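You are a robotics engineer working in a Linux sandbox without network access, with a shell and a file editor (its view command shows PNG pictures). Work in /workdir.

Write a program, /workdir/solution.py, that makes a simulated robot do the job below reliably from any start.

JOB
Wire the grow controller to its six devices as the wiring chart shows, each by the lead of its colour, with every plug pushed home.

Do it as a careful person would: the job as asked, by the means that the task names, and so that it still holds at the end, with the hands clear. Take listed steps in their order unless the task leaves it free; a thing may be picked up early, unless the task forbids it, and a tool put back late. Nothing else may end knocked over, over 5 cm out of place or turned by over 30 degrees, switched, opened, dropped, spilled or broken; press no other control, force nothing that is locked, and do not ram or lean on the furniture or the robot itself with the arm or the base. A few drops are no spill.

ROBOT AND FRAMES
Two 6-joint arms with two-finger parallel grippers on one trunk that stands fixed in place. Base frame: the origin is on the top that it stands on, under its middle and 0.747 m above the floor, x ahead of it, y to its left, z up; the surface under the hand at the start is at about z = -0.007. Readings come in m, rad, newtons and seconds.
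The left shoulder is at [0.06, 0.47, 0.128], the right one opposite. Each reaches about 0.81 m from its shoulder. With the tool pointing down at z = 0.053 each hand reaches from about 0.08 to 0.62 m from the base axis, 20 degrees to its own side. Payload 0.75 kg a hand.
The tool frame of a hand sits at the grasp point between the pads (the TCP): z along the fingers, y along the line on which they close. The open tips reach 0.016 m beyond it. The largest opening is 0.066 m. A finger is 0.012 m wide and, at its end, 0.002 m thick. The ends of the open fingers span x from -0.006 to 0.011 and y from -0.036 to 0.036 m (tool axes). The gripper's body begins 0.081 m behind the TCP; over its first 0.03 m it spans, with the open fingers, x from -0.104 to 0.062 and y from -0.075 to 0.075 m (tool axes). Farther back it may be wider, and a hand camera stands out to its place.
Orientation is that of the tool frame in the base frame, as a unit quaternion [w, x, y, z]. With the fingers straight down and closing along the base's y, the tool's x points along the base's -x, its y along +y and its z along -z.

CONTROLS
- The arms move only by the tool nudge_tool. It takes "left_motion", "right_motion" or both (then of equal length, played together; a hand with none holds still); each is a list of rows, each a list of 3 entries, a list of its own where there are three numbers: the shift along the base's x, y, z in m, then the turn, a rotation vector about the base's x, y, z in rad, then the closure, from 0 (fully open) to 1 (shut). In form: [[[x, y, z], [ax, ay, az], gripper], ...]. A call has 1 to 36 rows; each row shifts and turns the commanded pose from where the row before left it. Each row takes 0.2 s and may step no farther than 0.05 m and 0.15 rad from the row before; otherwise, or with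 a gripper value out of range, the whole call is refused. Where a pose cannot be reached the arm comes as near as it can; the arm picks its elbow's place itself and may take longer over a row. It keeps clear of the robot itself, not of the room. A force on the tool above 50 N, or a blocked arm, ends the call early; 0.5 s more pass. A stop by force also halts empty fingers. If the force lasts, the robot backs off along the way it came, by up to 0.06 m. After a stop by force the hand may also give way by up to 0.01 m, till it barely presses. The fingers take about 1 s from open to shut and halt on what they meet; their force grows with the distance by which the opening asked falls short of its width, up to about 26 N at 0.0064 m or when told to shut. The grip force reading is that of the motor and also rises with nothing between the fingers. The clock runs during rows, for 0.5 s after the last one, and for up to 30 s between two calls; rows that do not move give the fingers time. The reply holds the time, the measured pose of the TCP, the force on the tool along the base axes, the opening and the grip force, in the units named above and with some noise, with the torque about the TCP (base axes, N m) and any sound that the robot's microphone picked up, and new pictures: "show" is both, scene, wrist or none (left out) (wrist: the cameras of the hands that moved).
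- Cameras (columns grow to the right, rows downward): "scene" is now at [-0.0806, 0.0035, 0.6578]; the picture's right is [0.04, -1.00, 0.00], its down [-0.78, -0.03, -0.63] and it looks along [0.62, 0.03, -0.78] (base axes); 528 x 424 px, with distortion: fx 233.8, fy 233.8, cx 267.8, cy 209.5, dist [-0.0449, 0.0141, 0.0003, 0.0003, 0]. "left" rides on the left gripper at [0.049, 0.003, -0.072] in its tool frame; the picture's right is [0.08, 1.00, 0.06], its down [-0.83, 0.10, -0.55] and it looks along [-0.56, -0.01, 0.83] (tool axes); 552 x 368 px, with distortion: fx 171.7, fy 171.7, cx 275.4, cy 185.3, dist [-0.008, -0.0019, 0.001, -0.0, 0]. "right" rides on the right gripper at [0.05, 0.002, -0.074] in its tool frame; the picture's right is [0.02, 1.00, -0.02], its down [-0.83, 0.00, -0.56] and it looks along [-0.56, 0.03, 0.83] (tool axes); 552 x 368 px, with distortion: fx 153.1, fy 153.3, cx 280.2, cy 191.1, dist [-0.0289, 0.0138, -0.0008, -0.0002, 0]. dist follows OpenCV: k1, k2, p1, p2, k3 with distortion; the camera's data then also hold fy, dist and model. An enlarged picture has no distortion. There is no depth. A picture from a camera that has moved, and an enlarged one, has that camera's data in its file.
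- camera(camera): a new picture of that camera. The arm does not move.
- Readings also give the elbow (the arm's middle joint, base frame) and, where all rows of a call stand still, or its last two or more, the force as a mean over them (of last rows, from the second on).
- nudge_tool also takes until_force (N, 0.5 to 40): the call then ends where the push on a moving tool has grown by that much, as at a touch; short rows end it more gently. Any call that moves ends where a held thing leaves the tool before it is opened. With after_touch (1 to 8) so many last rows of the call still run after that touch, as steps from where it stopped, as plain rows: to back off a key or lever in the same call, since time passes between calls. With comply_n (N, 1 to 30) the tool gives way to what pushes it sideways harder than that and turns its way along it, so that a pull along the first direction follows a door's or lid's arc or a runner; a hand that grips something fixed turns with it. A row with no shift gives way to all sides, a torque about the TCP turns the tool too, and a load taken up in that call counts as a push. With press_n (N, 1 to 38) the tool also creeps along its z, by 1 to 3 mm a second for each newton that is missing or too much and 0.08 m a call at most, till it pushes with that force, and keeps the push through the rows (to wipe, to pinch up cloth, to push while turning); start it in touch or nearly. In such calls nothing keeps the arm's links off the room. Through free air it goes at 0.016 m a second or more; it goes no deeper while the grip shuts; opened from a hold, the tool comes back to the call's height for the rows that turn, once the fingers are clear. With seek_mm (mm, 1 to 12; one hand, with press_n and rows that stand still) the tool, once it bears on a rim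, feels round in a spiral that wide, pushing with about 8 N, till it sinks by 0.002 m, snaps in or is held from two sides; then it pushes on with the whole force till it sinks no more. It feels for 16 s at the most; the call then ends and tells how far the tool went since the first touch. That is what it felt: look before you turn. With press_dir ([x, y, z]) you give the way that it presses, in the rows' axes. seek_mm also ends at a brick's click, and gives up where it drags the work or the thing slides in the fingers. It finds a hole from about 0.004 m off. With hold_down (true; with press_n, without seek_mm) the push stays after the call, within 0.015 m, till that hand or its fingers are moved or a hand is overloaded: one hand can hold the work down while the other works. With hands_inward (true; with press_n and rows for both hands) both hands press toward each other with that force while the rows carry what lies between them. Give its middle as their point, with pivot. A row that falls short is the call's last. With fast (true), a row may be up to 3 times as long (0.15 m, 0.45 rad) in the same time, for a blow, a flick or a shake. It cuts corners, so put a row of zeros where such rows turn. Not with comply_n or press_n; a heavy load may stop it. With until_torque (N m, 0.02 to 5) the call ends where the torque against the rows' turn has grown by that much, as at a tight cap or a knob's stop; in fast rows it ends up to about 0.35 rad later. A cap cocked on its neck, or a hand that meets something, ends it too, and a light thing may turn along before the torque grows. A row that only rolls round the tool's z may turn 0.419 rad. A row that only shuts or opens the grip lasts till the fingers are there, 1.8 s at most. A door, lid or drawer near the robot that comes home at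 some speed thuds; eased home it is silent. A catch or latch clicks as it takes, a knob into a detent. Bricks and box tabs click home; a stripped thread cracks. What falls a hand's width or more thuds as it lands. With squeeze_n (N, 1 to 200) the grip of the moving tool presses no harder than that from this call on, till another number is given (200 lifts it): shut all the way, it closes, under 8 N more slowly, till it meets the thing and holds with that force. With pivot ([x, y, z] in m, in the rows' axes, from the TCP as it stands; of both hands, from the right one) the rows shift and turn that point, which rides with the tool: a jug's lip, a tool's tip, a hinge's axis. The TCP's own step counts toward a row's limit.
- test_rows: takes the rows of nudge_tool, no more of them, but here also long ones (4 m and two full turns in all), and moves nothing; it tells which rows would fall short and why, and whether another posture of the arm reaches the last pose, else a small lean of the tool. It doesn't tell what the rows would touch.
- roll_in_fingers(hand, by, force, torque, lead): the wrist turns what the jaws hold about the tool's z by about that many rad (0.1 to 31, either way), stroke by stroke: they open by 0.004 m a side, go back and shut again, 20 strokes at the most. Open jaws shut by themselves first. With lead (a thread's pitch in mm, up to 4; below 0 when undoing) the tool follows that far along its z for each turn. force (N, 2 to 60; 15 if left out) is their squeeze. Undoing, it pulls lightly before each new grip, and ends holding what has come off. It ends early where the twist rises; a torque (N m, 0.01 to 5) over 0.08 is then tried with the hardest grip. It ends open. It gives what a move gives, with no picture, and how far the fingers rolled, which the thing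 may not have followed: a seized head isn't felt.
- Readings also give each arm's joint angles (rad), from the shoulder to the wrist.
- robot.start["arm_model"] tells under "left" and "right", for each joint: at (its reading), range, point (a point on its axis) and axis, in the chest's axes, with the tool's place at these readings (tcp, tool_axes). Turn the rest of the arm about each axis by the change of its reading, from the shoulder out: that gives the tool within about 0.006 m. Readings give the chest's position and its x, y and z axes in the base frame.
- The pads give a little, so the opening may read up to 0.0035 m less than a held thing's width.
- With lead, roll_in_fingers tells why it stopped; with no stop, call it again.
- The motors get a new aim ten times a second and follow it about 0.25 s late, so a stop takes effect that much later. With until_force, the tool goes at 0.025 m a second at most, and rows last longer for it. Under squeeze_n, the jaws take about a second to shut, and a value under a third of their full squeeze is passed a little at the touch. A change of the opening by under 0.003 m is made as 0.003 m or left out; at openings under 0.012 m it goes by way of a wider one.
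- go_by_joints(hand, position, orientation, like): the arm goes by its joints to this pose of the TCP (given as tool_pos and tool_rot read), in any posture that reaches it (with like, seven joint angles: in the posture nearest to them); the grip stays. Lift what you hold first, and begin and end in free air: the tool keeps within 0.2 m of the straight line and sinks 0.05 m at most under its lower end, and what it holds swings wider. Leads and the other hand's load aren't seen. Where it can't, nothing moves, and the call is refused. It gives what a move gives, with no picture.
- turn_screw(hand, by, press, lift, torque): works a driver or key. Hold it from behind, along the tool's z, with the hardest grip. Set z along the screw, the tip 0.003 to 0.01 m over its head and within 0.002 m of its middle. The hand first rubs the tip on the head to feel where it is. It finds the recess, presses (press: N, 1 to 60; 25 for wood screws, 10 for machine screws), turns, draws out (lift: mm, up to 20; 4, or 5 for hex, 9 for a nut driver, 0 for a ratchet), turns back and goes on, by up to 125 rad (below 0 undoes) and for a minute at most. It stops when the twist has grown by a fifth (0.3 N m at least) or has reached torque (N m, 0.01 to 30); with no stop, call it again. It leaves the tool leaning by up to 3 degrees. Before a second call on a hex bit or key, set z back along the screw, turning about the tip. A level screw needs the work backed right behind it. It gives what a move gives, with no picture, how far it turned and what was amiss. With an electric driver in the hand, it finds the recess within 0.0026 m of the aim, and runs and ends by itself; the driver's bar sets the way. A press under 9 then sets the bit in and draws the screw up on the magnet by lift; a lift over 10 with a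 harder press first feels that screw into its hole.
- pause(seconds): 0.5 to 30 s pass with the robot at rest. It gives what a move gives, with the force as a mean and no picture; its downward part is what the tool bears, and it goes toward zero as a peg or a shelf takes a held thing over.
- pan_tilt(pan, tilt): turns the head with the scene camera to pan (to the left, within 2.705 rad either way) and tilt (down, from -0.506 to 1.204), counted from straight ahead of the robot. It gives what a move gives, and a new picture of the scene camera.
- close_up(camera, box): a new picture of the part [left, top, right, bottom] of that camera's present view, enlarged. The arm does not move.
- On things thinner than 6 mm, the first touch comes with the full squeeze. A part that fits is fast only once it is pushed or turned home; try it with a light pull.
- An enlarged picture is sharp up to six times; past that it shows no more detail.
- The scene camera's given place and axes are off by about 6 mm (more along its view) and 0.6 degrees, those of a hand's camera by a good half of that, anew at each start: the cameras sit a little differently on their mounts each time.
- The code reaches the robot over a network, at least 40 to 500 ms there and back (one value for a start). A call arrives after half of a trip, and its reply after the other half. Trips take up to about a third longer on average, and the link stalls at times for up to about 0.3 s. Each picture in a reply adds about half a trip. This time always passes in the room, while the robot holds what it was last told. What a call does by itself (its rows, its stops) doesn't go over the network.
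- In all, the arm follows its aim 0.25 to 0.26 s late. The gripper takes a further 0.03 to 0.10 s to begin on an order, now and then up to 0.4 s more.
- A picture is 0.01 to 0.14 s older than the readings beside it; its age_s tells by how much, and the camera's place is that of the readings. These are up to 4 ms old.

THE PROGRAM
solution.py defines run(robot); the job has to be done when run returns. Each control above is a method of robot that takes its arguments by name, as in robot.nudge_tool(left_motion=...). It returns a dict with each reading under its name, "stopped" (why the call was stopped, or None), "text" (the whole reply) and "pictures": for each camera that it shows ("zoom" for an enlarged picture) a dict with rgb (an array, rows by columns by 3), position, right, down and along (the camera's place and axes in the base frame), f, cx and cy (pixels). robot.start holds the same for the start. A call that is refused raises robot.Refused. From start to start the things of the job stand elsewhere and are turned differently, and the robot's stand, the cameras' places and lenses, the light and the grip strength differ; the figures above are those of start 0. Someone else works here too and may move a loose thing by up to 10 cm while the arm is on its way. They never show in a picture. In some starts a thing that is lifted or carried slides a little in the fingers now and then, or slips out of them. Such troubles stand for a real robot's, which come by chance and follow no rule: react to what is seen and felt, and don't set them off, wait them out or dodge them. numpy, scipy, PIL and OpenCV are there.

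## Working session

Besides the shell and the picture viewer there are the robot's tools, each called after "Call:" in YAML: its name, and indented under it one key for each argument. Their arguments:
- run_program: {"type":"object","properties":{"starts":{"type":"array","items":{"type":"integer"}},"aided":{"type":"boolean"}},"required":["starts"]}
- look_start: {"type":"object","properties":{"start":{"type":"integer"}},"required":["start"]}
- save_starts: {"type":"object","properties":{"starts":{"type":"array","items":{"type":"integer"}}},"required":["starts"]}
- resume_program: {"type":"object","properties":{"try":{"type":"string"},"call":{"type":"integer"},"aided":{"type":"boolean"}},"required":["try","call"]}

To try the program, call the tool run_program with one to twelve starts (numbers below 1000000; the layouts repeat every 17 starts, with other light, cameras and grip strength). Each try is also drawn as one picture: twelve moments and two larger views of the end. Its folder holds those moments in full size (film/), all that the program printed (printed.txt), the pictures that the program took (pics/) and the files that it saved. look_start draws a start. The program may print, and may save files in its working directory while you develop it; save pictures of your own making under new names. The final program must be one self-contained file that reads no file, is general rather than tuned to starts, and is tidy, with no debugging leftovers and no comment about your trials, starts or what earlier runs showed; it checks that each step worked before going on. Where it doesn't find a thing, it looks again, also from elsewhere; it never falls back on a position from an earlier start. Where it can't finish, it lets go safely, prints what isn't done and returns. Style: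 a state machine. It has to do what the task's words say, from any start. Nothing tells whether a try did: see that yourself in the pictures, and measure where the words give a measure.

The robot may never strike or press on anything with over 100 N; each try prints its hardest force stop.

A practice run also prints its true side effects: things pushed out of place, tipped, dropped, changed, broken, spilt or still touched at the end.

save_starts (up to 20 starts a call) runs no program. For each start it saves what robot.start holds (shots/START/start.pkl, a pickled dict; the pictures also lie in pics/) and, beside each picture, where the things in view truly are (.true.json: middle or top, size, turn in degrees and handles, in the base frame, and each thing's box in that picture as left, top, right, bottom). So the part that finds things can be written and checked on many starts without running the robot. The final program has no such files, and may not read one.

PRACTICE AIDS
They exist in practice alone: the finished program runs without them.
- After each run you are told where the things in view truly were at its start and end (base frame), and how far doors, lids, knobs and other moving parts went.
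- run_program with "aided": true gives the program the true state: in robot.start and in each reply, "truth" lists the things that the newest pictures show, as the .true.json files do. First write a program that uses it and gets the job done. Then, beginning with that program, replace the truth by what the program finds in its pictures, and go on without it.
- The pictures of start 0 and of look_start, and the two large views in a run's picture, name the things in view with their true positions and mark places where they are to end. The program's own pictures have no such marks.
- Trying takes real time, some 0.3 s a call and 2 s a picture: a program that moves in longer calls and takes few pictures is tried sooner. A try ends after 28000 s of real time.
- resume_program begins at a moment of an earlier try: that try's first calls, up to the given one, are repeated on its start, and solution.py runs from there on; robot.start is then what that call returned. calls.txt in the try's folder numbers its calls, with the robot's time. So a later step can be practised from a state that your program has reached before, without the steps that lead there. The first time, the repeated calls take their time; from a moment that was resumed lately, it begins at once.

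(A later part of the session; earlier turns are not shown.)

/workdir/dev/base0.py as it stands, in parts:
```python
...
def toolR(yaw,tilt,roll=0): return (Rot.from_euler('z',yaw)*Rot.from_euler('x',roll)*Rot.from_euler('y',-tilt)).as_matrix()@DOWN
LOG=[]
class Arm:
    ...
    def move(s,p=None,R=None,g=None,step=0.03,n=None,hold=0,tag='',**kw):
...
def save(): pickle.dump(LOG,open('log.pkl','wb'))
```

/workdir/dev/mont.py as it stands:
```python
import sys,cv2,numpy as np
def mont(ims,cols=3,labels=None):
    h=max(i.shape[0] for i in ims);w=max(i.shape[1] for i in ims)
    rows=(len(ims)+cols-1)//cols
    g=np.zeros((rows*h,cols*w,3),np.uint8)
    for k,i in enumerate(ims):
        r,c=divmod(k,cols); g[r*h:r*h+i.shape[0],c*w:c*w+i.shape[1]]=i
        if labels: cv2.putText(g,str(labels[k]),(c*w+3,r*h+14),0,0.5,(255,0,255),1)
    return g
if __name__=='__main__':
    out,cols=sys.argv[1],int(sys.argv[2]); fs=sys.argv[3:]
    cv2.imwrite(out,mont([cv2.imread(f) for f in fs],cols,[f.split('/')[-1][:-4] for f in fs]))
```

```bash
cd /workdir
for s in 12 13 15; do grep -n -B1 -m1 stopped runs/007_start$s/printed.txt | cut -c1-220; done; python3 - <<'EOF'
import pickle
for s in (12,13,15):
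    L=pickle.load(open(f'/workdir/runs/007_start{s}/log.pkl','rb'))
    for tag,side,r in L:
        if r['stopped'] and tag!='view': print(s,tag,r['time'],r[side+'_joint angles'],r[side+'_tool_pos'])
EOF
ls runs/007_start12/film runs/007_start13/film | tr '\n' ' '; python3 dev/mont.py dev/m.png 3 runs/007_start12/film/0[45]* runs/007_start13/film/0[45]* runs/007_start15/film/0[56]*
```

```text
1:v0 1.4s t 11.9 pos [0.2606, 0.3671, 0.2071] err [-9.4 67.1 47.1] [-0.6  7.   2. ] F [-4.0, 2.2, -6.9] w 0.066 0.0 stopped in row 6 (left hand): the arm was blocked (upper arm on something outside); the commanded pose i
6-v5 1.3s t 23.6 pos [0.2636, 0.1728, 0.0489] err [ -6.4   2.8 -11.1] [1.4 0.1 0. ] F [4.6, -13.5, -2.1] w 0.0659 0.0 
7:v6 1.1s t 25.3 pos [0.2516, 0.1942, 0.0538] err [-18.4 -85.8  -6.2] [-0.5 -0.3 -7.3] F [-1.9, 1.6, -4.8] w 0.0644 0.0 stopped in row 3 (left hand): the force on the tool passed its limit at 60 N (the readings are from 
1:v0 1.5s t 9.9 pos [0.2614, 0.3571, 0.1957] err [-8.6 57.1 35.7] [0.  5.9 1.3] F [0.1, -1.0, -8.0] w 0.066 0.1 stopped in row 7 (left hand): the arm was blocked (upper arm on something outside); the commanded pose is no
12 v0 11.9 [0.583, -0.576, 0.0, 2.18, -0.126, 1.347, 0.635] [0.2606, 0.3671, 0.2071]
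12 v1 13.4 [0.588, -0.571, 0.0, 2.157, -0.134, 1.351, 0.696] [0.2649, 0.3649, 0.2138]
12 v2 14.8 [0.59, -0.567, 0.0, 2.152, -0.14, 1.351, 0.735] [0.2658, 0.3648, 0.215]
12 v5 20.2 [-0.082, -0.62, 0.0, 2.519, 0.054, 0.998, -0.007] [0.2664, 0.4782, 0.1167]
12 v6 21.7 [-0.103, -0.625, 0.0, 2.515, 0.096, 1.005, -0.044] [0.2673, 0.4753, 0.1189]
12 v10 29.2 [0.485, -0.737, 0.0, 2.506, 0.065, 1.117, 0.099] [0.2203, 0.3726, 0.1382]
12 v12 33.9 [-0.19, -0.339, 0.0, 2.189, 0.213, 1.571, -1.339] [0.2558, 0.4648, 0.1606]
12  43.6 [-0.485, -0.738, 0.0, 2.44, 0.433, 1.281, -1.801] [0.251, 0.4799, 0.1707]
13 v6 25.3 [1.138, -0.005, 0.0, 2.248, -0.442, 0.747, 1.312] [0.2516, 0.1942, 0.0538]
15 v0 9.9 [0.644, -0.557, 0.0, 2.21, -0.159, 1.299, 0.696] [0.2614, 0.3571, 0.1957]
15  42.0 [-0.225, -0.461, 0.0, 1.721, 0.03, 1.984, -0.232] [0.2418, 0.506, 0.3164]
runs/007_start12/film: 00_0s.png 01_4s.png 02_10s.png 03_15s.png 04_25s.png 05_32s.png 06_44s.png 07_50s.png 08_61s.png 09_67s.png 10_80s.png 11_83s.png  runs/007_start13/film: 00_0s.png 01_9s.png 02_11s.png 03_24s.png 04_35s.png 05_40s.png 06_53s.png 07_59s.png 08_71s.png 09_82s.png 10_89s.png 11_94s.png 
```

View /workdir/dev/m.png

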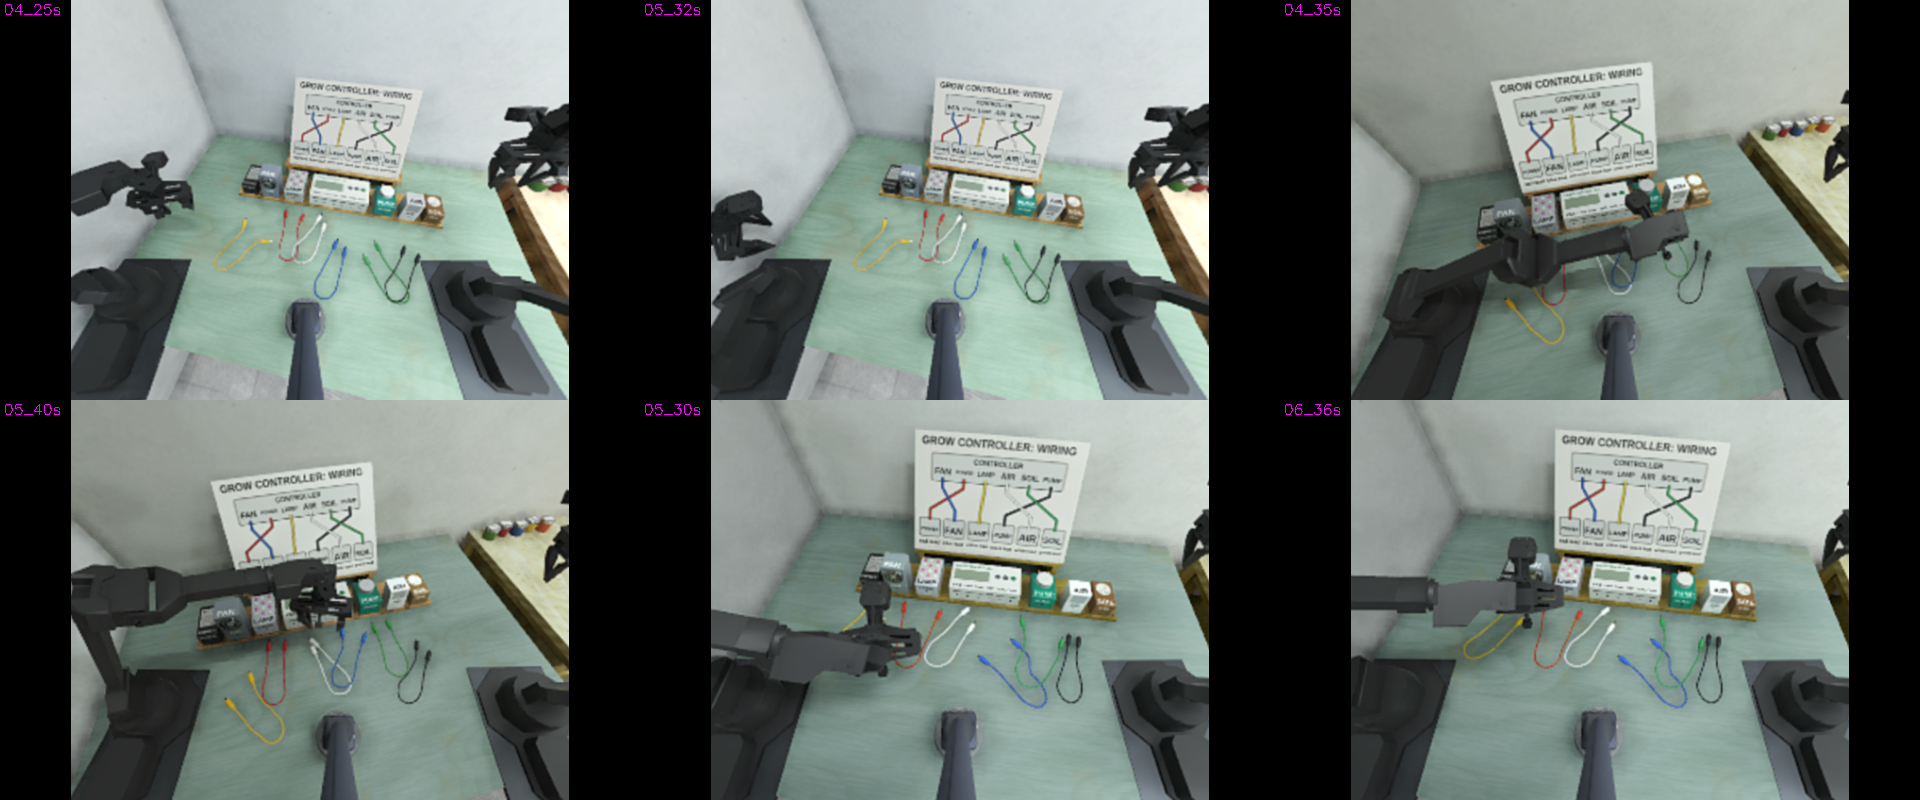

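```bash
cd /workdir
cat > dev/sfm.py <<'EOF'
import pickle,sys,json,cv2,numpy as np,glob
from scipy.spatial.transform import Rotation as Rot
from scipy.optimize import least_squares
from scipy.sparse import lil_matrix
def loadpic(f):
    c=json.load(open(f[:-4]+'.json'));c={k:(np.array(v) if isinstance(v,list) else v) for k,v in c.items()};c['rgb']=cv2.imread(f)[...,::-1].copy();return c
def sfm(d):
    L=[(s,r) for t,s,r in pickle.load(open(d+'/log.pkl','rb')) if t=='view']
    cams=[r['pictures']['zoom'] for s,r in L]; nW=len(cams)
    cams+=[loadpic(f) for f in sorted(glob.glob(d+'/pics/00[3-9]_zoom.png'))]
    grp=list(range(nW))+[nW]*(len(cams)-nW)
    Rs=np.array([np.c_[c['right'],c['down'],c['along']] for c in cams]);Ps=np.array([c['position'] for c in cams])
    K=np.array([[c['f'],c['cx'],c['cy']] for c in cams])
    # rectify on the table plane; match by patch correlation against the scene tiles
    res=0.001
    xs=np.arange(0.55,0.0,-res);ys=np.arange(0.45,-0.45,-res)
    def rect(i):
        c=cams[i];G=np.stack(np.meshgrid(xs,ys,indexing='ij')+(np.full((len(xs),len(ys)),-0.005),),-1)
        q=(G-Ps[i])@Rs[i];z=np.maximum(q[...,2],1e-3)
        u=(K[i,1]+K[i,0]*q[...,0]/z).astype(np.float32);v=(K[i,2]+K[i,0]*q[...,1]/z).astype(np.float32)
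        return cv2.remap(c['rgb'],u,v,cv2.INTER_LINEAR)
    return L,cams,rect
if __name__=='__main__':
    L,cams,rect=sfm(sys.argv[1])
    sys.path.insert(0,'dev');from mont import mont
    cv2.imwrite('dev/m.png',mont([cams[i]['rgb'][::-1,::-1,::-1] for i in (0,1,2,3,4,5,6,9,13)],3))
EOF
python3 dev/sfm.py runs/007_start11
```

```text
(no output)
```

View /workdir/dev/m.png

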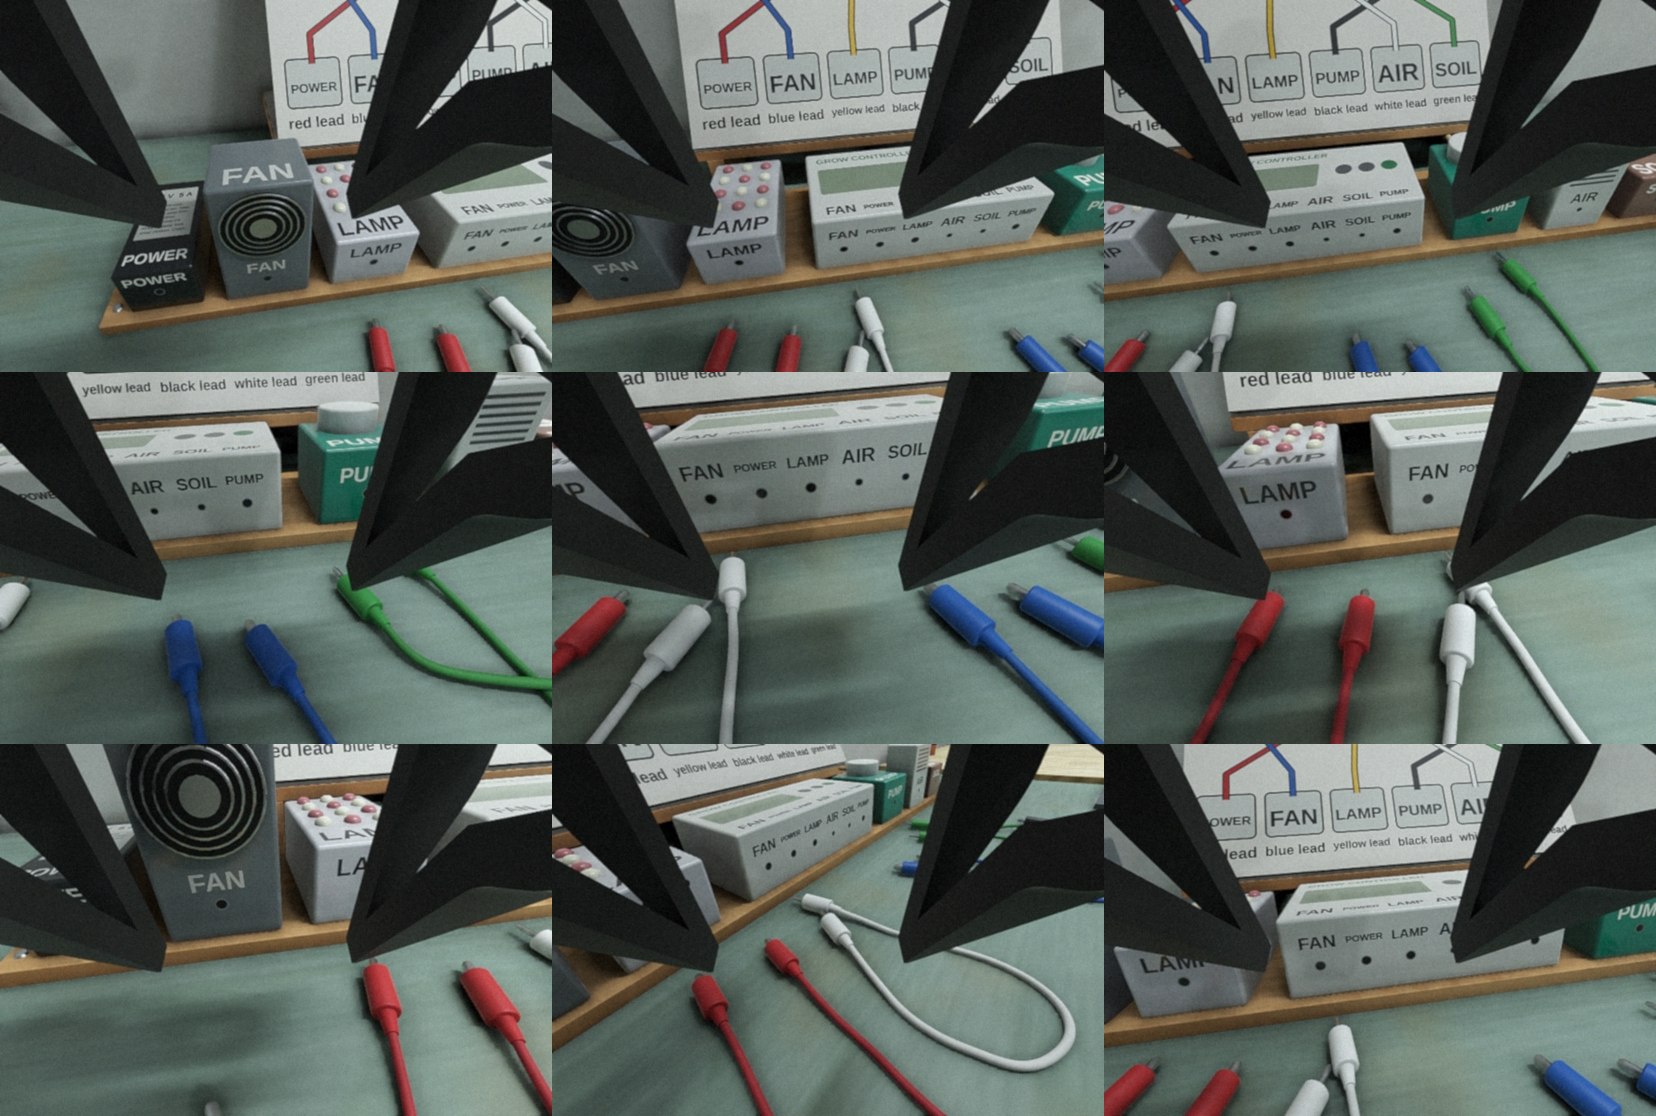

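```bash
cd /workdir && cat > dev/sfm.py <<'EOF'
import pickle,sys,json,cv2,numpy as np,glob,os
from scipy.spatial.transform import Rotation as Rot
import scipy.sparse as sp, scipy.sparse.linalg as sla
np.set_printoptions(precision=2,suppress=True,linewidth=200)
def loadpic(f):
    c=json.load(open(f[:-4]+'.json'));c={k:(np.array(v) if isinstance(v,list) else v) for k,v in c.items()};c['rgb']=cv2.imread(f)[...,::-1].copy();return c
def orth(M):
    u,s,v=np.linalg.svd(M);return u@v
def tracks(d):
    L=[(s,r) for t,s,r in pickle.load(open(d+'/log.pkl','rb')) if t=='view']
    cams=[r['pictures']['zoom'] for s,r in L]; nW=len(cams)
    cams+=[loadpic(f) for f in sorted(glob.glob(d+'/pics/00[3-9]_zoom.png'))]
    grp=np.array(list(range(nW))+[nW]*(len(cams)-nW))
    Rs=np.array([orth(np.c_[c['right'],c['down'],c['along']]) for c in cams]);Ps=np.array([c['position'] for c in cams])
    sift=cv2.SIFT_create(2500,contrastThreshold=0.02);F=[]
    masks={}
    for side in ('left','right'):
        st=np.array([cv2.resize(c['rgb'].max(2),(552,368)) for c,(s,r) in zip(cams,L) if s==side]);masks[side]=cv2.erode((np.percentile(st,85,axis=0)>75).astype(np.uint8),np.ones((11,11)))
    for i,c in enumerate(cams):
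        g=cv2.cvtColor(c['rgb'],cv2.COLOR_RGB2GRAY);h,w=g.shape
        m=cv2.resize(masks[L[i][0]],(w,h)) if i<nW else np.ones_like(g)
        # warp to a common viewing direction
        a=np.radians(35);Rv=np.array([[0,-1,0],[-np.sin(a),0,-np.cos(a)],[np.cos(a),0,-np.sin(a)]]).T
        fv=1.5*c['f'] if i<nW else c['f']
        ctr=Rv.T@Rs[i]@np.array([(w/2-c['cx'])/c['f'],(h/2-c['cy'])/c['f'],1])
        Kv=np.array([[fv,0,550-fv*ctr[0]/ctr[2]],[0,fv,380-fv*ctr[1]/ctr[2]],[0,0,1]]);K=np.array([[c['f'],0,c['cx']-.5],[0,c['f'],c['cy']-.5],[0,0,1]])
        H=Kv@Rv.T@Rs[i]@np.linalg.inv(K)
        k,de=sift.detectAndCompute(cv2.warpPerspective(g,H,(1100,760),flags=cv2.INTER_CUBIC),cv2.erode(cv2.warpPerspective(m,H,(1100,760)),np.ones((9,9))))
        if de is None: F.append((np.zeros((0,3)),None));continue
        p=np.c_[np.array([x.pt for x in k])-0.25,np.ones(len(k))]@(Rs[i].T@Rv@np.linalg.inv(Kv)).T
        ok=np.array([x.size<14 for x in k])
        F.append(((p/p[:,2:])[ok],np.sqrt(de/de.sum(1,keepdims=True))[ok]))
    par={}
    def find(a):
        while par.setdefault(a,a)!=a:a=par[a]
        return a
    bf=cv2.BFMatcher()
    for i in range(nW):
        for j in range(i+1,len(cams)):
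            if len(F[i][0])<10 or len(F[j][0])<10: continue
            ms=[(a.queryIdx,a.trainIdx) for a,b in bf.knnMatch(F[i][1],F[j][1],2) if a.distance<0.7*b.distance]
            if len(ms)<15:continue
            ms=np.array(ms);a=F[i][0][ms[:,0]];b=F[j][0][ms[:,1]]
            keep=np.zeros(len(ms),bool)
            for _ in range(3):
                idx=np.where(~keep)[0]
                if len(idx)<10:break
                H,inl=cv2.findHomography(b[idx,:2],a[idx,:2],cv2.RANSAC,0.005)
                if H is None or inl.sum()<10:break
                sel=idx[inl.ravel()>0]
                keep[sel]=True
            if keep.sum()<12: continue
            E,inl=cv2.findEssentialMat(a[keep,:2],b[keep,:2],np.eye(3),cv2.RANSAC,0.999,0.003)
            if E is None:continue
            for q,t in ms[keep][inl.ravel()>0]: par[find((i,q))]=find((j,t))
    T={}
    for a in list(par):T.setdefault(find(a),[]).append(a)
    T=[t for t in T.values() if len(t)>=3 and len(set(i for i,_ in t))>=0.7*len(t) and len(set(grp[i] for i,_ in t))>=3]
    obs=[];X=[]
    for t in T:
        A=np.zeros((3,3));b=np.zeros(3)
        for i,q in t:
            v=Rs[i]@F[i][0][q];v/=np.linalg.norm(v);M=np.eye(3)-np.outer(v,v);A+=M;b+=M@Ps[i]
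        if np.linalg.eigvalsh(A)[0]<0.03:continue
        x=np.linalg.solve(A,b)
        e=[np.arccos(np.clip((Rs[i]@F[i][0][q])@(x-Ps[i])/np.linalg.norm(F[i][0][q])/np.linalg.norm(x-Ps[i]),-1,1)) for i,q in t]
        if max(e)>0.15 or not(0.1<x[0]<0.9 and -0.08<x[2]<0.5):continue
        for i,q in t:obs.append((grp[i],len(X),*F[i][0][q][:2],cams[i]['f'] if i<nW else 700))
        X.append(x)
    return L,Rs[:nW+1],Ps[:nW+1],np.array(obs),np.array(X)
def skew(v):
    z=np.zeros(len(v));return np.stack([np.c_[z,-v[:,2],v[:,1]],np.c_[v[:,2],z,-v[:,0]],np.c_[-v[:,1],v[:,0],z]],1)
def ba(R0,P0,obs,X):
    ci=obs[:,0].astype(int);pi=obs[:,1].astype(int);n=len(R0);m=len(X);R=R0.copy();P=P0.copy();X=X.copy();X0=X.copy()
    pw=np.tile([1/0.06]*3+[1/0.012]*3,(n,1));pw[-1]=[1/0.01]*3+[1/0.006]*3;pw=pw.ravel()
    for it in range(60):
        sc=max(0.6,30*0.8**it)
        q=np.einsum('nji,nj->ni',R[ci],X[pi]-P[ci]);q[:,2]=np.maximum(q[:,2],0.02);r=(q[:,:2]/q[:,2:]-obs[:,2:4])*obs[:,4:]
        e=np.linalg.norm(r,axis=1);w=1/np.sqrt(1+(e/sc)**2)/sc*2
        D=np.zeros((len(q),2,3));D[:,0,0]=D[:,1,1]=1/q[:,2];D[:,:,2]=-q[:,:2]/q[:,2:]**2;D*=(obs[:,4]*w)[:,None,None]
        JX=D@R[ci].transpose(0,2,1);J=np.concatenate([JX@skew(X[pi]-P[ci]),-JX,JX],2)
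        cols=np.concatenate([6*ci[:,None]+np.arange(6),6*n+3*pi[:,None]+np.arange(3)],1)
        Js=sp.csr_matrix((J.ravel(),(np.repeat(np.arange(2*len(q)),9),np.repeat(cols,2,0).ravel())),shape=(2*len(q),6*n+3*m))
        pr=np.r_[np.c_[Rot.from_matrix(R@R0.transpose(0,2,1)).as_rotvec(),P-P0].ravel(),0*(X-X0).ravel()];W=np.r_[pw,np.full(3*m,1.0)]
        dx=-sla.spsolve((Js.T@Js+sp.diags(W**2)).tocsc(),Js.T@(r*w[:,None]).ravel()+W**2*pr)
        dc=dx[:6*n].reshape(n,6);R=Rot.from_rotvec(dc[:,:3]).as_matrix()@R;P+=dc[:,3:];X+=np.clip(dx[6*n:].reshape(m,3),-.03,.03)
    return R,P,X,e
if __name__=='__main__':
    for d in sys.argv[1:]:
        L,R0,P0,obs,X=tracks(d);R,P,X,e=ba(R0,P0,obs,X)
        pickle.dump((L,R0,P0,obs,R,P,X,e),open(d+'/sfm.pkl','wb'))
        print(d,len(X),np.median(e))
        if d==sys.argv[1]:
          for i in range(len(R)):
            print(i,((obs[:,0]==i)&(e<1)).sum(),np.degrees(Rot.from_matrix(R[i]@R0[i].T).as_rotvec()),1000*(P[i]-P0[i]))
EOF
time python3 dev/sfm.py runs/007_start{11,9,10,14,16}
```

```text
runs/007_start11 479 0.1312588333217429
0 61 [ 0.33 -1.06  1.51] [ 6.16 -1.36  5.08]
1 146 [ 0.1  -1.45  1.41] [ 4.24 -1.29  2.36]
2 164 [ 0.06 -1.65  1.64] [ 2.83 -1.48 -0.45]
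3 82 [-0.01 -1.24  1.38] [2.9  0.12 1.4 ]
4 10 [ 0.2  -1.33  1.33] [ 4.1  -0.1   1.53]
5 37 [ 0.13 -1.1   1.1 ] [ 4.07 -0.    3.41]
6 18 [ 0.16 -0.44  1.15] [ 4.33 -0.38  7.32]
7 69 [ 0.08 -1.09  1.12] [ 4.24 -0.05  3.4 ]
8 127 [ 0.11 -1.21  1.17] [ 4.64 -0.04  3.35]
9 49 [-0.01 -0.39  1.14] [ 2.03 -4.38  3.9 ]
10 47 [ 0.47 -2.02  1.58] [2.09 5.65 0.78]
11 82 [-0.85 -1.22  0.74] [3.29 0.34 5.22]
12 17 [ 1.88 -3.09  2.12] [-0.62 -3.08 -5.15]
13 153 [-0.67 -1.19  0.77] [ 3.55 -0.59  5.08]
14 11 [-0.57 -0.39  2.12] [-6.21 -2.54 -4.88]
15 88 [-1.28  0.68  1.66] [-2.71  1.32  1.92]
16 164 [-1.11  0.18  1.77] [-1.71 -0.24  0.43]
17 8 [  2.15 -10.01   9.97] [ -5.5  -26.22 -29.59]
18 30 [-2.51 -3.95 -5.98] [  6.44  25.   -14.8 ]
19 26 [-1.14  0.12  1.46] [-3.53  3.25 -0.34]
20 3 [-1.48  0.37  1.51] [-5.94  3.   -0.24]
21 31 [-1.17  0.33  1.53] [-3.21  2.69  0.74]
22 43 [-1.13  0.62  1.74] [-2.99  1.79  0.92]
23 12 [-0.88 -0.44  1.96] [-4.57  3.05 -0.48]
24 25 [-0.79  0.98  1.88] [-1.3  -1.09  1.68]
25 102 [-1.63  0.    1.16] [-0.06  3.45  2.11]
26 41 [0.02 0.46 2.57] [-4.76 -0.68  1.06]
27 118 [-1.66  0.16  1.15] [-0.9   2.2   1.69]
28 195 [-0.23  0.99 -0.71] [-2.72 -2.09  0.65]
runs/007_start9 486 0.11792456552556592
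runs/007_start10 441 0.12351492818017107
runs/007_start14 325 0.13451679586007362
runs/007_start16 402 0.13077325456978292
real	1m46.837s
user	1m59.728s
sys	0m4.295s
```

```bash
cd /workdir && cat > dev/fit.py <<'EOF'
import pickle,sys,numpy as np
from scipy.spatial.transform import Rotation as Rot
from scipy.optimize import least_squares
np.set_printoptions(precision=2,suppress=True,linewidth=200)
J=[0,1,3,4,5,6]
def fk(m,q):
    R=np.eye(3);t=np.zeros(3);pts=[];axs=[]
    for j in J:
        a=np.array(m['axis'][j]);a/=np.linalg.norm(a);p=np.array(m['point'][j])+[0,0,0.128]
        pts.append(R@p+t);axs.append(R@a)
        Rj=Rot.from_rotvec(a*(q[j]-m['at'][j])).as_matrix();t=R@(p-Rj@p)+t;R=R@Rj
    return R@(np.array(m['tcp'])+[0,0,0.128])+t,R@np.array(m['tool_axes']).T,np.array(pts),np.array(axs)
def grav(p,R,pts,axs):
    coms=[(1,(pts[1]+pts[2])/2,1.2),(2,(pts[2]+pts[3])/2,0.8),(3,(pts[3]+pts[4])/2,0.4),(5,p-0.11*R[:,2],0.9)]
    return np.array([sum(axs[j]@np.cross(c-pts[j],[0,0,-9.81*m]) for k,c,m in coms if k>=j) for j in range(6)])
for s in (11,9,10,14,16):
    L,R0,P0,obs,R,P,X,e=pickle.load(open(f'runs/007_start{s}/sfm.pkl','rb'))
    am=pickle.load(open(f'shots/{s}/start.pkl','rb'))['arm_model']
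    good=[i for i in range(len(L)) if ((obs[:,0]==i)&(e<0.6)).sum()>=35 and np.median(e[obs[:,0]==i])<0.3]
    K={i:fk(am[L[i][0]],L[i][1][L[i][0]+'_joint angles']) for i in good}
    G={i:grav(*K[i]) for i in good}
    if s==11: print('fk err',np.abs([1000*(K[i][0]-L[i][1][L[i][0]+'_tool_pos']) for i in good]).max(0))
    for name,sig in (('offs',[.05]*6+[1e-6]*4+[.006]*3+[.003]*3+[1e-6]*6),('offs+sag',[.05]*6+[.02,.02,.05,.05]+[.006]*3+[.003]*3+[1e-6]*6),('offs+sag+base',[.05]*6+[.02,.02,.05,.05]+[.006]*3+[.003]*3+[.01]*3+[.003]*3)):
        sig=np.array(sig);n=len(sig)
        def res(x,full=False):
            out=[];g=x[2*n:]*0.03;Rg=Rot.from_rotvec(g[:3]).as_matrix()
            for i in good:
                y=(x[:n] if L[i][0]=='left' else x[n:2*n])*sig
                p,Rt,pts,axs=K[i];dq=y[:6].copy();dq[1:5]+=y[6:10]*G[i][1:5]
                w=dq@axs+Rt@y[10:13]+y[16:19];v=dq@np.cross(axs,P0[i]-pts)+Rt@y[13:16]+y[19:22]+np.cross(y[16:19],P0[i]-pts[0])
                out.append(np.r_[np.degrees(Rot.from_matrix(Rg@R[i]@R0[i].T).as_rotvec()-w),1000*((1+g[6])*Rg@P[i]+g[3:6]-P0[i]-v)])
            out=np.array(out)
            return out if full else np.r_[(out/[.07,.07,.07,.3,.3,.3]).ravel(),x]
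        r=least_squares(res,np.zeros(2*n+7),loss='soft_l1',f_scale=2)
        o=res(r.x,True);print(s,name,len(good),'mad',1.5*np.median(np.abs(o),0),'max',np.abs(o).max(0))
        if name=='offs+sag':
            for k in (0,1):y=r.x[k*n:k*n+n]*sig;print('   off',np.degrees(y[:6]),'sag',np.degrees(y[6:10]),'cam',np.degrees(y[10:13]),1000*y[13:16])
EOF
python3 dev/fit.py
```

```text
fk err [0.44 0.45 1.05]
11 offs 17 mad [0.05 0.08 0.04 0.32 0.15 0.42] max [0.16 0.29 0.3  0.76 1.29 1.22]
11 offs+sag 17 mad [0.03 0.06 0.05 0.46 0.21 0.41] max [0.15 0.38 0.19 0.55 1.06 1.18]
   off [ 0.05  0.55  0.06 -1.2  -0.4   2.64] sag [-0.01  0.03  0.4   0.01] cam [-0.03 -0.47 -0.03] [-5.82  0.34  3.76]
   off [-0.27  0.67 -0.88 -0.21  1.5  -3.11] sag [ 0.   -0.06  1.26  0.71] cam [-0.57  0.18 -0.05] [0.41 1.24 6.92]
11 offs+sag+base 17 mad [0.03 0.09 0.05 0.18 0.16 0.34] max [0.14 0.33 0.18 0.81 0.92 1.21]
9 offs 17 mad [0.02 0.08 0.07 0.3  0.41 0.55] max [0.22 2.17 0.95 3.9  3.08 7.98]
9 offs+sag 17 mad [0.06 0.12 0.05 0.28 0.22 0.61] max [0.22 2.26 0.74 3.65 2.83 7.72]
   off [ 0.24 -0.92  1.    1.75 -1.21 -2.85] sag [ 0.03 -0.16 -2.87  1.62] cam [-0.88 -0.15  0.06] [-2.9  -0.85  0.1 ]
   off [-0.24 -0.5   0.61  0.35  0.46  0.73] sag [ 0.02 -0.17 -0.38  0.63] cam [ 0.05 -0.24 -0.  ] [-3.92  0.71  0.47]
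9 offs+sag+base 17 mad [0.05 0.09 0.05 0.22 0.21 0.6 ] max [0.19 2.2  0.74 3.53 2.78 7.7 ]
10 offs 16 mad [0.09 0.12 0.08 0.72 0.33 0.97] max [ 0.88  5.13  0.58  2.2   1.36 20.8 ]
10 offs+sag 16 mad [0.09 0.11 0.06 0.48 0.43 0.93] max [ 0.9   5.12  0.3   1.98  1.55 20.91]
   off [ 1.5   0.58 -0.31 -5.4   0.67  2.02] sag [ 0.01  0.13  2.37 -2.59] cam [ 0.42  0.63 -0.04] [ 0.36  0.8  -6.43]
   off [-0.23 -0.53 -0.26  1.04  0.94  1.13] sag [-0.01  0.17 -0.33 -0.16] cam [0.62 0.88 0.03] [-5.43 -2.18  4.27]
10 offs+sag+base 16 mad [0.08 0.1  0.07 0.51 0.43 0.7 ] max [ 0.88  5.09  0.32  1.45  1.23 21.1 ]
14 offs 13 mad [0.12 0.08 0.1  0.49 0.64 0.72] max [0.2  1.21 0.35 1.41 1.29 6.45]
14 offs+sag 13 mad [0.09 0.08 0.12 0.48 0.83 0.82] max [0.13 1.2  0.28 1.53 1.43 6.2 ]
   off [-0.09 -0.52  1.86  0.09  3.26 -2.16] sag [ 0.01 -0.5   0.78  0.46] cam [ 0.47 -0.2   0.02] [3.54 0.31 5.63]
   off [-0.76 -1.36  0.3   2.45  1.97  1.02] sag [ 0.09  0.05 -0.4  -0.9 ] cam [-0.16  0.47  0.04] [ 2.91 -1.3  -6.94]
14 offs+sag+base 13 mad [0.07 0.08 0.14 0.43 0.86 0.52] max [0.12 1.14 0.29 1.38 1.49 6.13]
16 offs 20 mad [0.08 0.12 0.12 0.34 0.44 0.55] max [0.31 1.35 0.98 0.87 4.64 4.28]
16 offs+sag 20 mad [0.06 0.08 0.06 0.37 0.51 0.37] max [0.28 1.28 0.99 0.9  4.58 4.09]
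   off [ 0.16 -0.31 -0.58 -1.72 -0.34  2.22] sag [-0.    0.26 -2.37 -0.95] cam [-0.69  0.36  0.02] [ 4.15 -8.02 -5.  ]
   off [ 2.35 -1.22  1.08 -4.31 -2.16  1.09] sag [ 0.03 -0.11 -0.19 -0.69] cam [0.23 0.42 0.03] [  5.69  -2.16 -10.47]
16 offs+sag+base 20 mad [0.06 0.06 0.05 0.26 0.34 0.41] max [0.28 1.27 1.   0.54 4.6  3.87]
```

```bash
cd /workdir
cat > dev/kin0.py <<'EOF'
JJ=[0,1,3,4,5,6]
class Kin:
    def __init__(s,m,chest):
        s.ax=np.array(m['axis'])[JJ];s.ax/=np.linalg.norm(s.ax,axis=1)[:,None];s.pt=np.array(m['point'])[JJ]+chest;s.at=np.array(m['at'])[JJ]
        s.tcp=np.array(m['tcp'])+chest;s.R0=Rot.from_matrix(np.array(m['tool_axes']).T).as_matrix()
    def fk(s,q):
        R=np.eye(3);t=np.zeros(3);pts=[];axs=[]
        for j,Rj in enumerate(Rot.from_rotvec(s.ax*(q-s.at)[:,None]).as_matrix()):
            p=s.pt[j];pts.append(R@p+t);axs.append(R@s.ax[j]);t=R@(p-Rj@p)+t;R=R@Rj
        p=R@s.tcp+t;axs=np.array(axs)
        return p,R@s.R0,np.vstack([np.cross(axs,p-np.array(pts)).T,axs.T])
    def ik(s,p,R,q):
        q=q.copy()
        for _ in range(50):
            a,b,J=s.fk(q);e=np.r_[p-a,Rot.from_matrix(R@b.T).as_rotvec()]
            if np.abs(e).max()<1e-7:break
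            q+=np.clip(np.linalg.solve(J,e),-.3,.3)
        return q
EOF
cat dev/base0.py dev/kin0.py - > solution.py <<'EOF'
def run(robot):
    import sys
    sys.stdout=open('log.txt','w')
    try: main(robot)
    finally: save(); sys.stdout.close(); sys.stdout=sys.__stdout__
def main(robot):
    L=Arm(robot,'left');R=Arm(robot,'right')
    R.move([0.30,-0.37,0.28],tag='park')
    K=Kin(robot.start['arm_model']['left'],np.array([0,0,0.128]))
    L.move([0.38,0.12,0.07],toolR(0,np.radians(20)))
    q0=K.ik(L.p,L.R,np.array(L.r['left_joint angles'])[JJ])
    def go(q,tag,**kw):
        p,Rr,_=K.fk(q);r=L.move(p,Rr,tag=tag,**kw);r['cmd']=q.copy()
    for j in range(6):
        st=[0.005,0.005,0.008,0.012,0.012,0.012][j]
        for k in list(range(1,7))+list(range(5,-7,-1))+list(range(-5,1)):
            q=q0.copy();q[j]+=k*st;go(q,'j%d'%j)
    for k in range(6): go(q0,'still',show='wrist')
    for k in range(3):
        r=robot.pause(seconds=3);r['cmd']=q0;LOG.append(('pause','left',r))
    for k in range(40):
        p,Rr,_=K.fk(q0);go(K.ik(p+[0.0005*k,0,0],Rr,q0),'x')
EOF
```

```text
(no output)
```

Call:
run_program:
  starts: [0]

```text
start 0: the program ran to its end; ended at 164 s after 195 calls; force stops 0; side effects: none; picture: runs/008_start0/film.png
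truly, at the start (base frame, m): red lead middle [0.209, 0.208, -0.004]; red plug middle [0.293, 0.205, 0.0], turned -121.0 degrees; red plug middle [0.31, 0.166, 0.0], turned -103.0 degrees; blue lead middle [0.286, -0.073, -0.003]; blue plug middle [0.392, -0.015, 0.0], turned -71.0 degrees; blue plug middle [0.369, -0.122, 0.0], turned -97.0 degrees; yellow lead middle [0.248, 0.368, -0.004]; yellow plug middle [0.338, 0.303, 0.0], turned -138.0 degrees; yellow plug middle [0.289, 0.293, 0.0], turned -127.0 degrees; black lead middle [0.359, -0.281, -0.004]; black plug middle [0.441, -0.217, 0.0], turned -62.0 degrees; black plug middle [0.439, -0.245, 0.0], turned -41.0 degrees; white lead middle [0.295, 0.056, -0.004]; white plug middle [0.388, 0.079, 0.0], turned -99.0 degrees; white plug middle [0.399, 0.032, 0.0], turned -90.0 degrees; green lead middle [0.328, -0.122, -0.004]
truly, at the end (base frame, m): red lead middle [0.209, 0.208, -0.004]; red plug middle [0.293, 0.205, 0.0], turned -121.0 degrees; red plug middle [0.31, 0.166, 0.0], turned -103.0 degrees; blue lead middle [0.286, -0.073, -0.003]; blue plug middle [0.392, -0.015, 0.0], turned -71.0 degrees; blue plug middle [0.369, -0.122, 0.0], turned -97.0 degrees; yellow lead middle [0.248, 0.368, -0.004]; yellow plug middle [0.338, 0.303, 0.0], turned -138.0 degrees; yellow plug middle [0.289, 0.293, 0.0], turned -127.0 degrees; black lead middle [0.359, -0.281, -0.004]; black plug middle [0.441, -0.217, 0.0], turned -62.0 degrees; black plug middle [0.439, -0.245, 0.0], turned -41.0 degrees; white lead middle [0.295, 0.056, -0.004]; white plug middle [0.388, 0.079, 0.0], turned -99.0 degrees; white plug middle [0.399, 0.032, 0.0], turned -90.0 degrees; green lead middle [0.328, -0.122, -0.004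]
```

```bash
cd /workdir && python3 -c "import matplotlib" ; cat > dev/plot.py <<'EOF'
import cv2,numpy as np
COL=[(200,0,0),(0,140,0),(0,0,220),(0,140,200),(160,0,160),(100,100,100)]
def plot(series,title='',w=500,h=280):
    im=np.full((h,w,3),255,np.uint8)
    X=np.concatenate([s[0] for s in series]);Y=np.concatenate([s[1] for s in series])
    x0,x1,y0,y1=X.min(),X.max()+1e-9,Y.min(),Y.max()+1e-9
    for t in np.linspace(0,1,5):
        y=int(h-20-t*(h-40));cv2.line(im,(45,y),(w-10,y),(225,225,225));cv2.putText(im,'%.3g'%(y0+t*(y1-y0)),(0,y+3),0,0.35,(0,0,0))
        x=int(45+t*(w-55));cv2.line(im,(x,20),(x,h-20),(225,225,225));cv2.putText(im,'%.3g'%(x0+t*(x1-x0)),(x-15,h-5),0,0.35,(0,0,0))
    for k,(x,y) in enumerate(series):
        P=np.c_[45+(np.array(x)-x0)/(x1-x0)*(w-55),h-20-(np.array(y)-y0)/(y1-y0)*(h-40)].astype(np.int32)
        cv2.polylines(im,[P],False,COL[k%6],1,cv2.LINE_AA)
        for p in P:cv2.circle(im,tuple(map(int,p)),2,COL[k%6],-1)
    cv2.putText(im,title,(50,13),0,0.45,(0,0,0));return im
EOF
cat > dev/an1.py <<'EOF'
import sys,glob;sys.path.insert(0,'dev')
exec(open('dev/base0.py').read());exec(open('dev/kin0.py').read())
from plot import plot;from mont import mont
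np.set_printoptions(precision=2,suppress=True,linewidth=200)
d=sorted(glob.glob('runs/*'))[-1]
L=[(t,r) for t,s,r in pickle.load(open(d+'/log.pkl','rb')) if 'cmd' in r]
K=Kin(pickle.load(open('shots/0/start.pkl','rb'))['arm_model']['left'],np.array([0,0,0.128]))
tag=np.array([t for t,r in L]);C=np.array([r['cmd'] for t,r in L]);Q=np.array([r['left_joint angles'] for t,r in L])[:,JJ]
P=np.array([r['left_tool_pos'] for t,r in L])
T=np.array([K.fk(q)[2].T@np.r_[r['left_wrist_force'],r['left_torque']] for q,(t,r) in zip(Q,L)])
q0=C[tag=='still'][0];ims=[]
for j in range(6):
    m=tag=='j%d'%j
    ims.append(plot([(1000*(C[m,j]-q0[j]),1000*(Q[m,j]-q0[j]))],'j%d q vs cmd'%j))
for j in range(6):
    ims.append(plot([(1000*(C[:,j]-Q[:,j]),T[:,j])],'j%d torque vs cmd-q'%j))
m=tag=='x';ims.append(plot([(np.arange(m.sum())*.5,1000*(P[m,k]-P[m][0,k])) for k in range(3)],'x move'))
ims.append(plot([(np.arange(len(Q)),1000*(C-Q)[:,k]) for k in range(3)],'cmd-q'))
ims.append(plot([(np.arange(len(Q)),1000*(C-Q)[:,k]) for k in range(3,6)],'cmd-q'))
cv2.imwrite('dev/m.png',mont(ims,3))
E=np.array([K.fk(q)[0] for q in Q])-P;print(1000*E.mean(0),1000*E.std(0))
for t,r in L:
    if t in('still','pause'):print(t,r['time'],r['left_tool_pos'],r['left_tool_rot'],r['left_joint angles'],r['left_wrist_force'],[r['pictures']['left'][k].tolist() for k in('position','along')] if r.get('pictures') else '')
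EOF
python3 dev/an1.py
```

```text
[-0.09 -0.12 -0.04] [0.33 0.3  0.27]
still 118.2 [0.3783, 0.1219, 0.0704] [0.174, 0.004, 0.985, -0.002] [0.948, 0.347, 0.0, 1.679, -0.349, 0.932, 1.122] [0.7, -0.5, 2.2] [[0.3079, 0.1264, 0.1219], [0.8078, -0.0181, -0.5892]]
still 119.0 [0.3783, 0.1219, 0.0704] [0.174, 0.004, 0.985, -0.002] [0.948, 0.347, 0.0, 1.679, -0.349, 0.932, 1.122] [0.3, 0.4, 1.2] [[0.3079, 0.1264, 0.1219], [0.8078, -0.0181, -0.5892]]
still 119.8 [0.3783, 0.1219, 0.0704] [0.174, 0.004, 0.985, -0.002] [0.948, 0.347, 0.0, 1.679, -0.349, 0.932, 1.122] [0.7, -0.7, 1.7] [[0.3079, 0.1264, 0.1219], [0.8078, -0.0181, -0.5892]]
still 120.7 [0.3783, 0.1219, 0.0704] [0.174, 0.004, 0.985, -0.002] [0.948, 0.347, 0.0, 1.679, -0.349, 0.932, 1.122] [-0.6, -0.5, 1.9] [[0.3079, 0.1264, 0.1219], [0.8078, -0.0181, -0.5892]]
still 121.5 [0.3783, 0.1219, 0.0704] [0.174, 0.004, 0.985, -0.002] [0.948, 0.347, 0.0, 1.679, -0.349, 0.932, 1.122] [0.1, 0.0, 1.9] [[0.3079, 0.1264, 0.1219], [0.8078, -0.0181, -0.5892]]
still 122.3 [0.3783, 0.1219, 0.0704] [0.174, 0.004, 0.985, -0.002] [0.948, 0.347, 0.0, 1.679, -0.349, 0.932, 1.122] [0.7, -0.7, 1.0] [[0.3079, 0.1264, 0.1219], [0.8078, -0.0181, -0.5892]]
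pause 125.8 [0.3783, 0.1219, 0.0704] [0.174, 0.004, 0.985, -0.002] [0.948, 0.347, 0.0, 1.679, -0.349, 0.932, 1.122] [0.2, -0.2, 2.3] 
pause 129.4 [0.3783, 0.1219, 0.0704] [0.174, 0.004, 0.985, -0.002] [0.948, 0.347, 0.0, 1.679, -0.349, 0.932, 1.122] [0.0, 0.4, 0.6] 
pause 133.0 [0.3783, 0.1219, 0.0704] [0.174, 0.004, 0.985, -0.002] [0.948, 0.347, 0.0, 1.679, -0.349, 0.932, 1.122] [-0.2, 0.5, 1.9] Traceback (most recent call last):
  File "<string>", line 1, in <module>
    import matplotlib
ModuleNotFoundError: No module named 'matplotlib'
```

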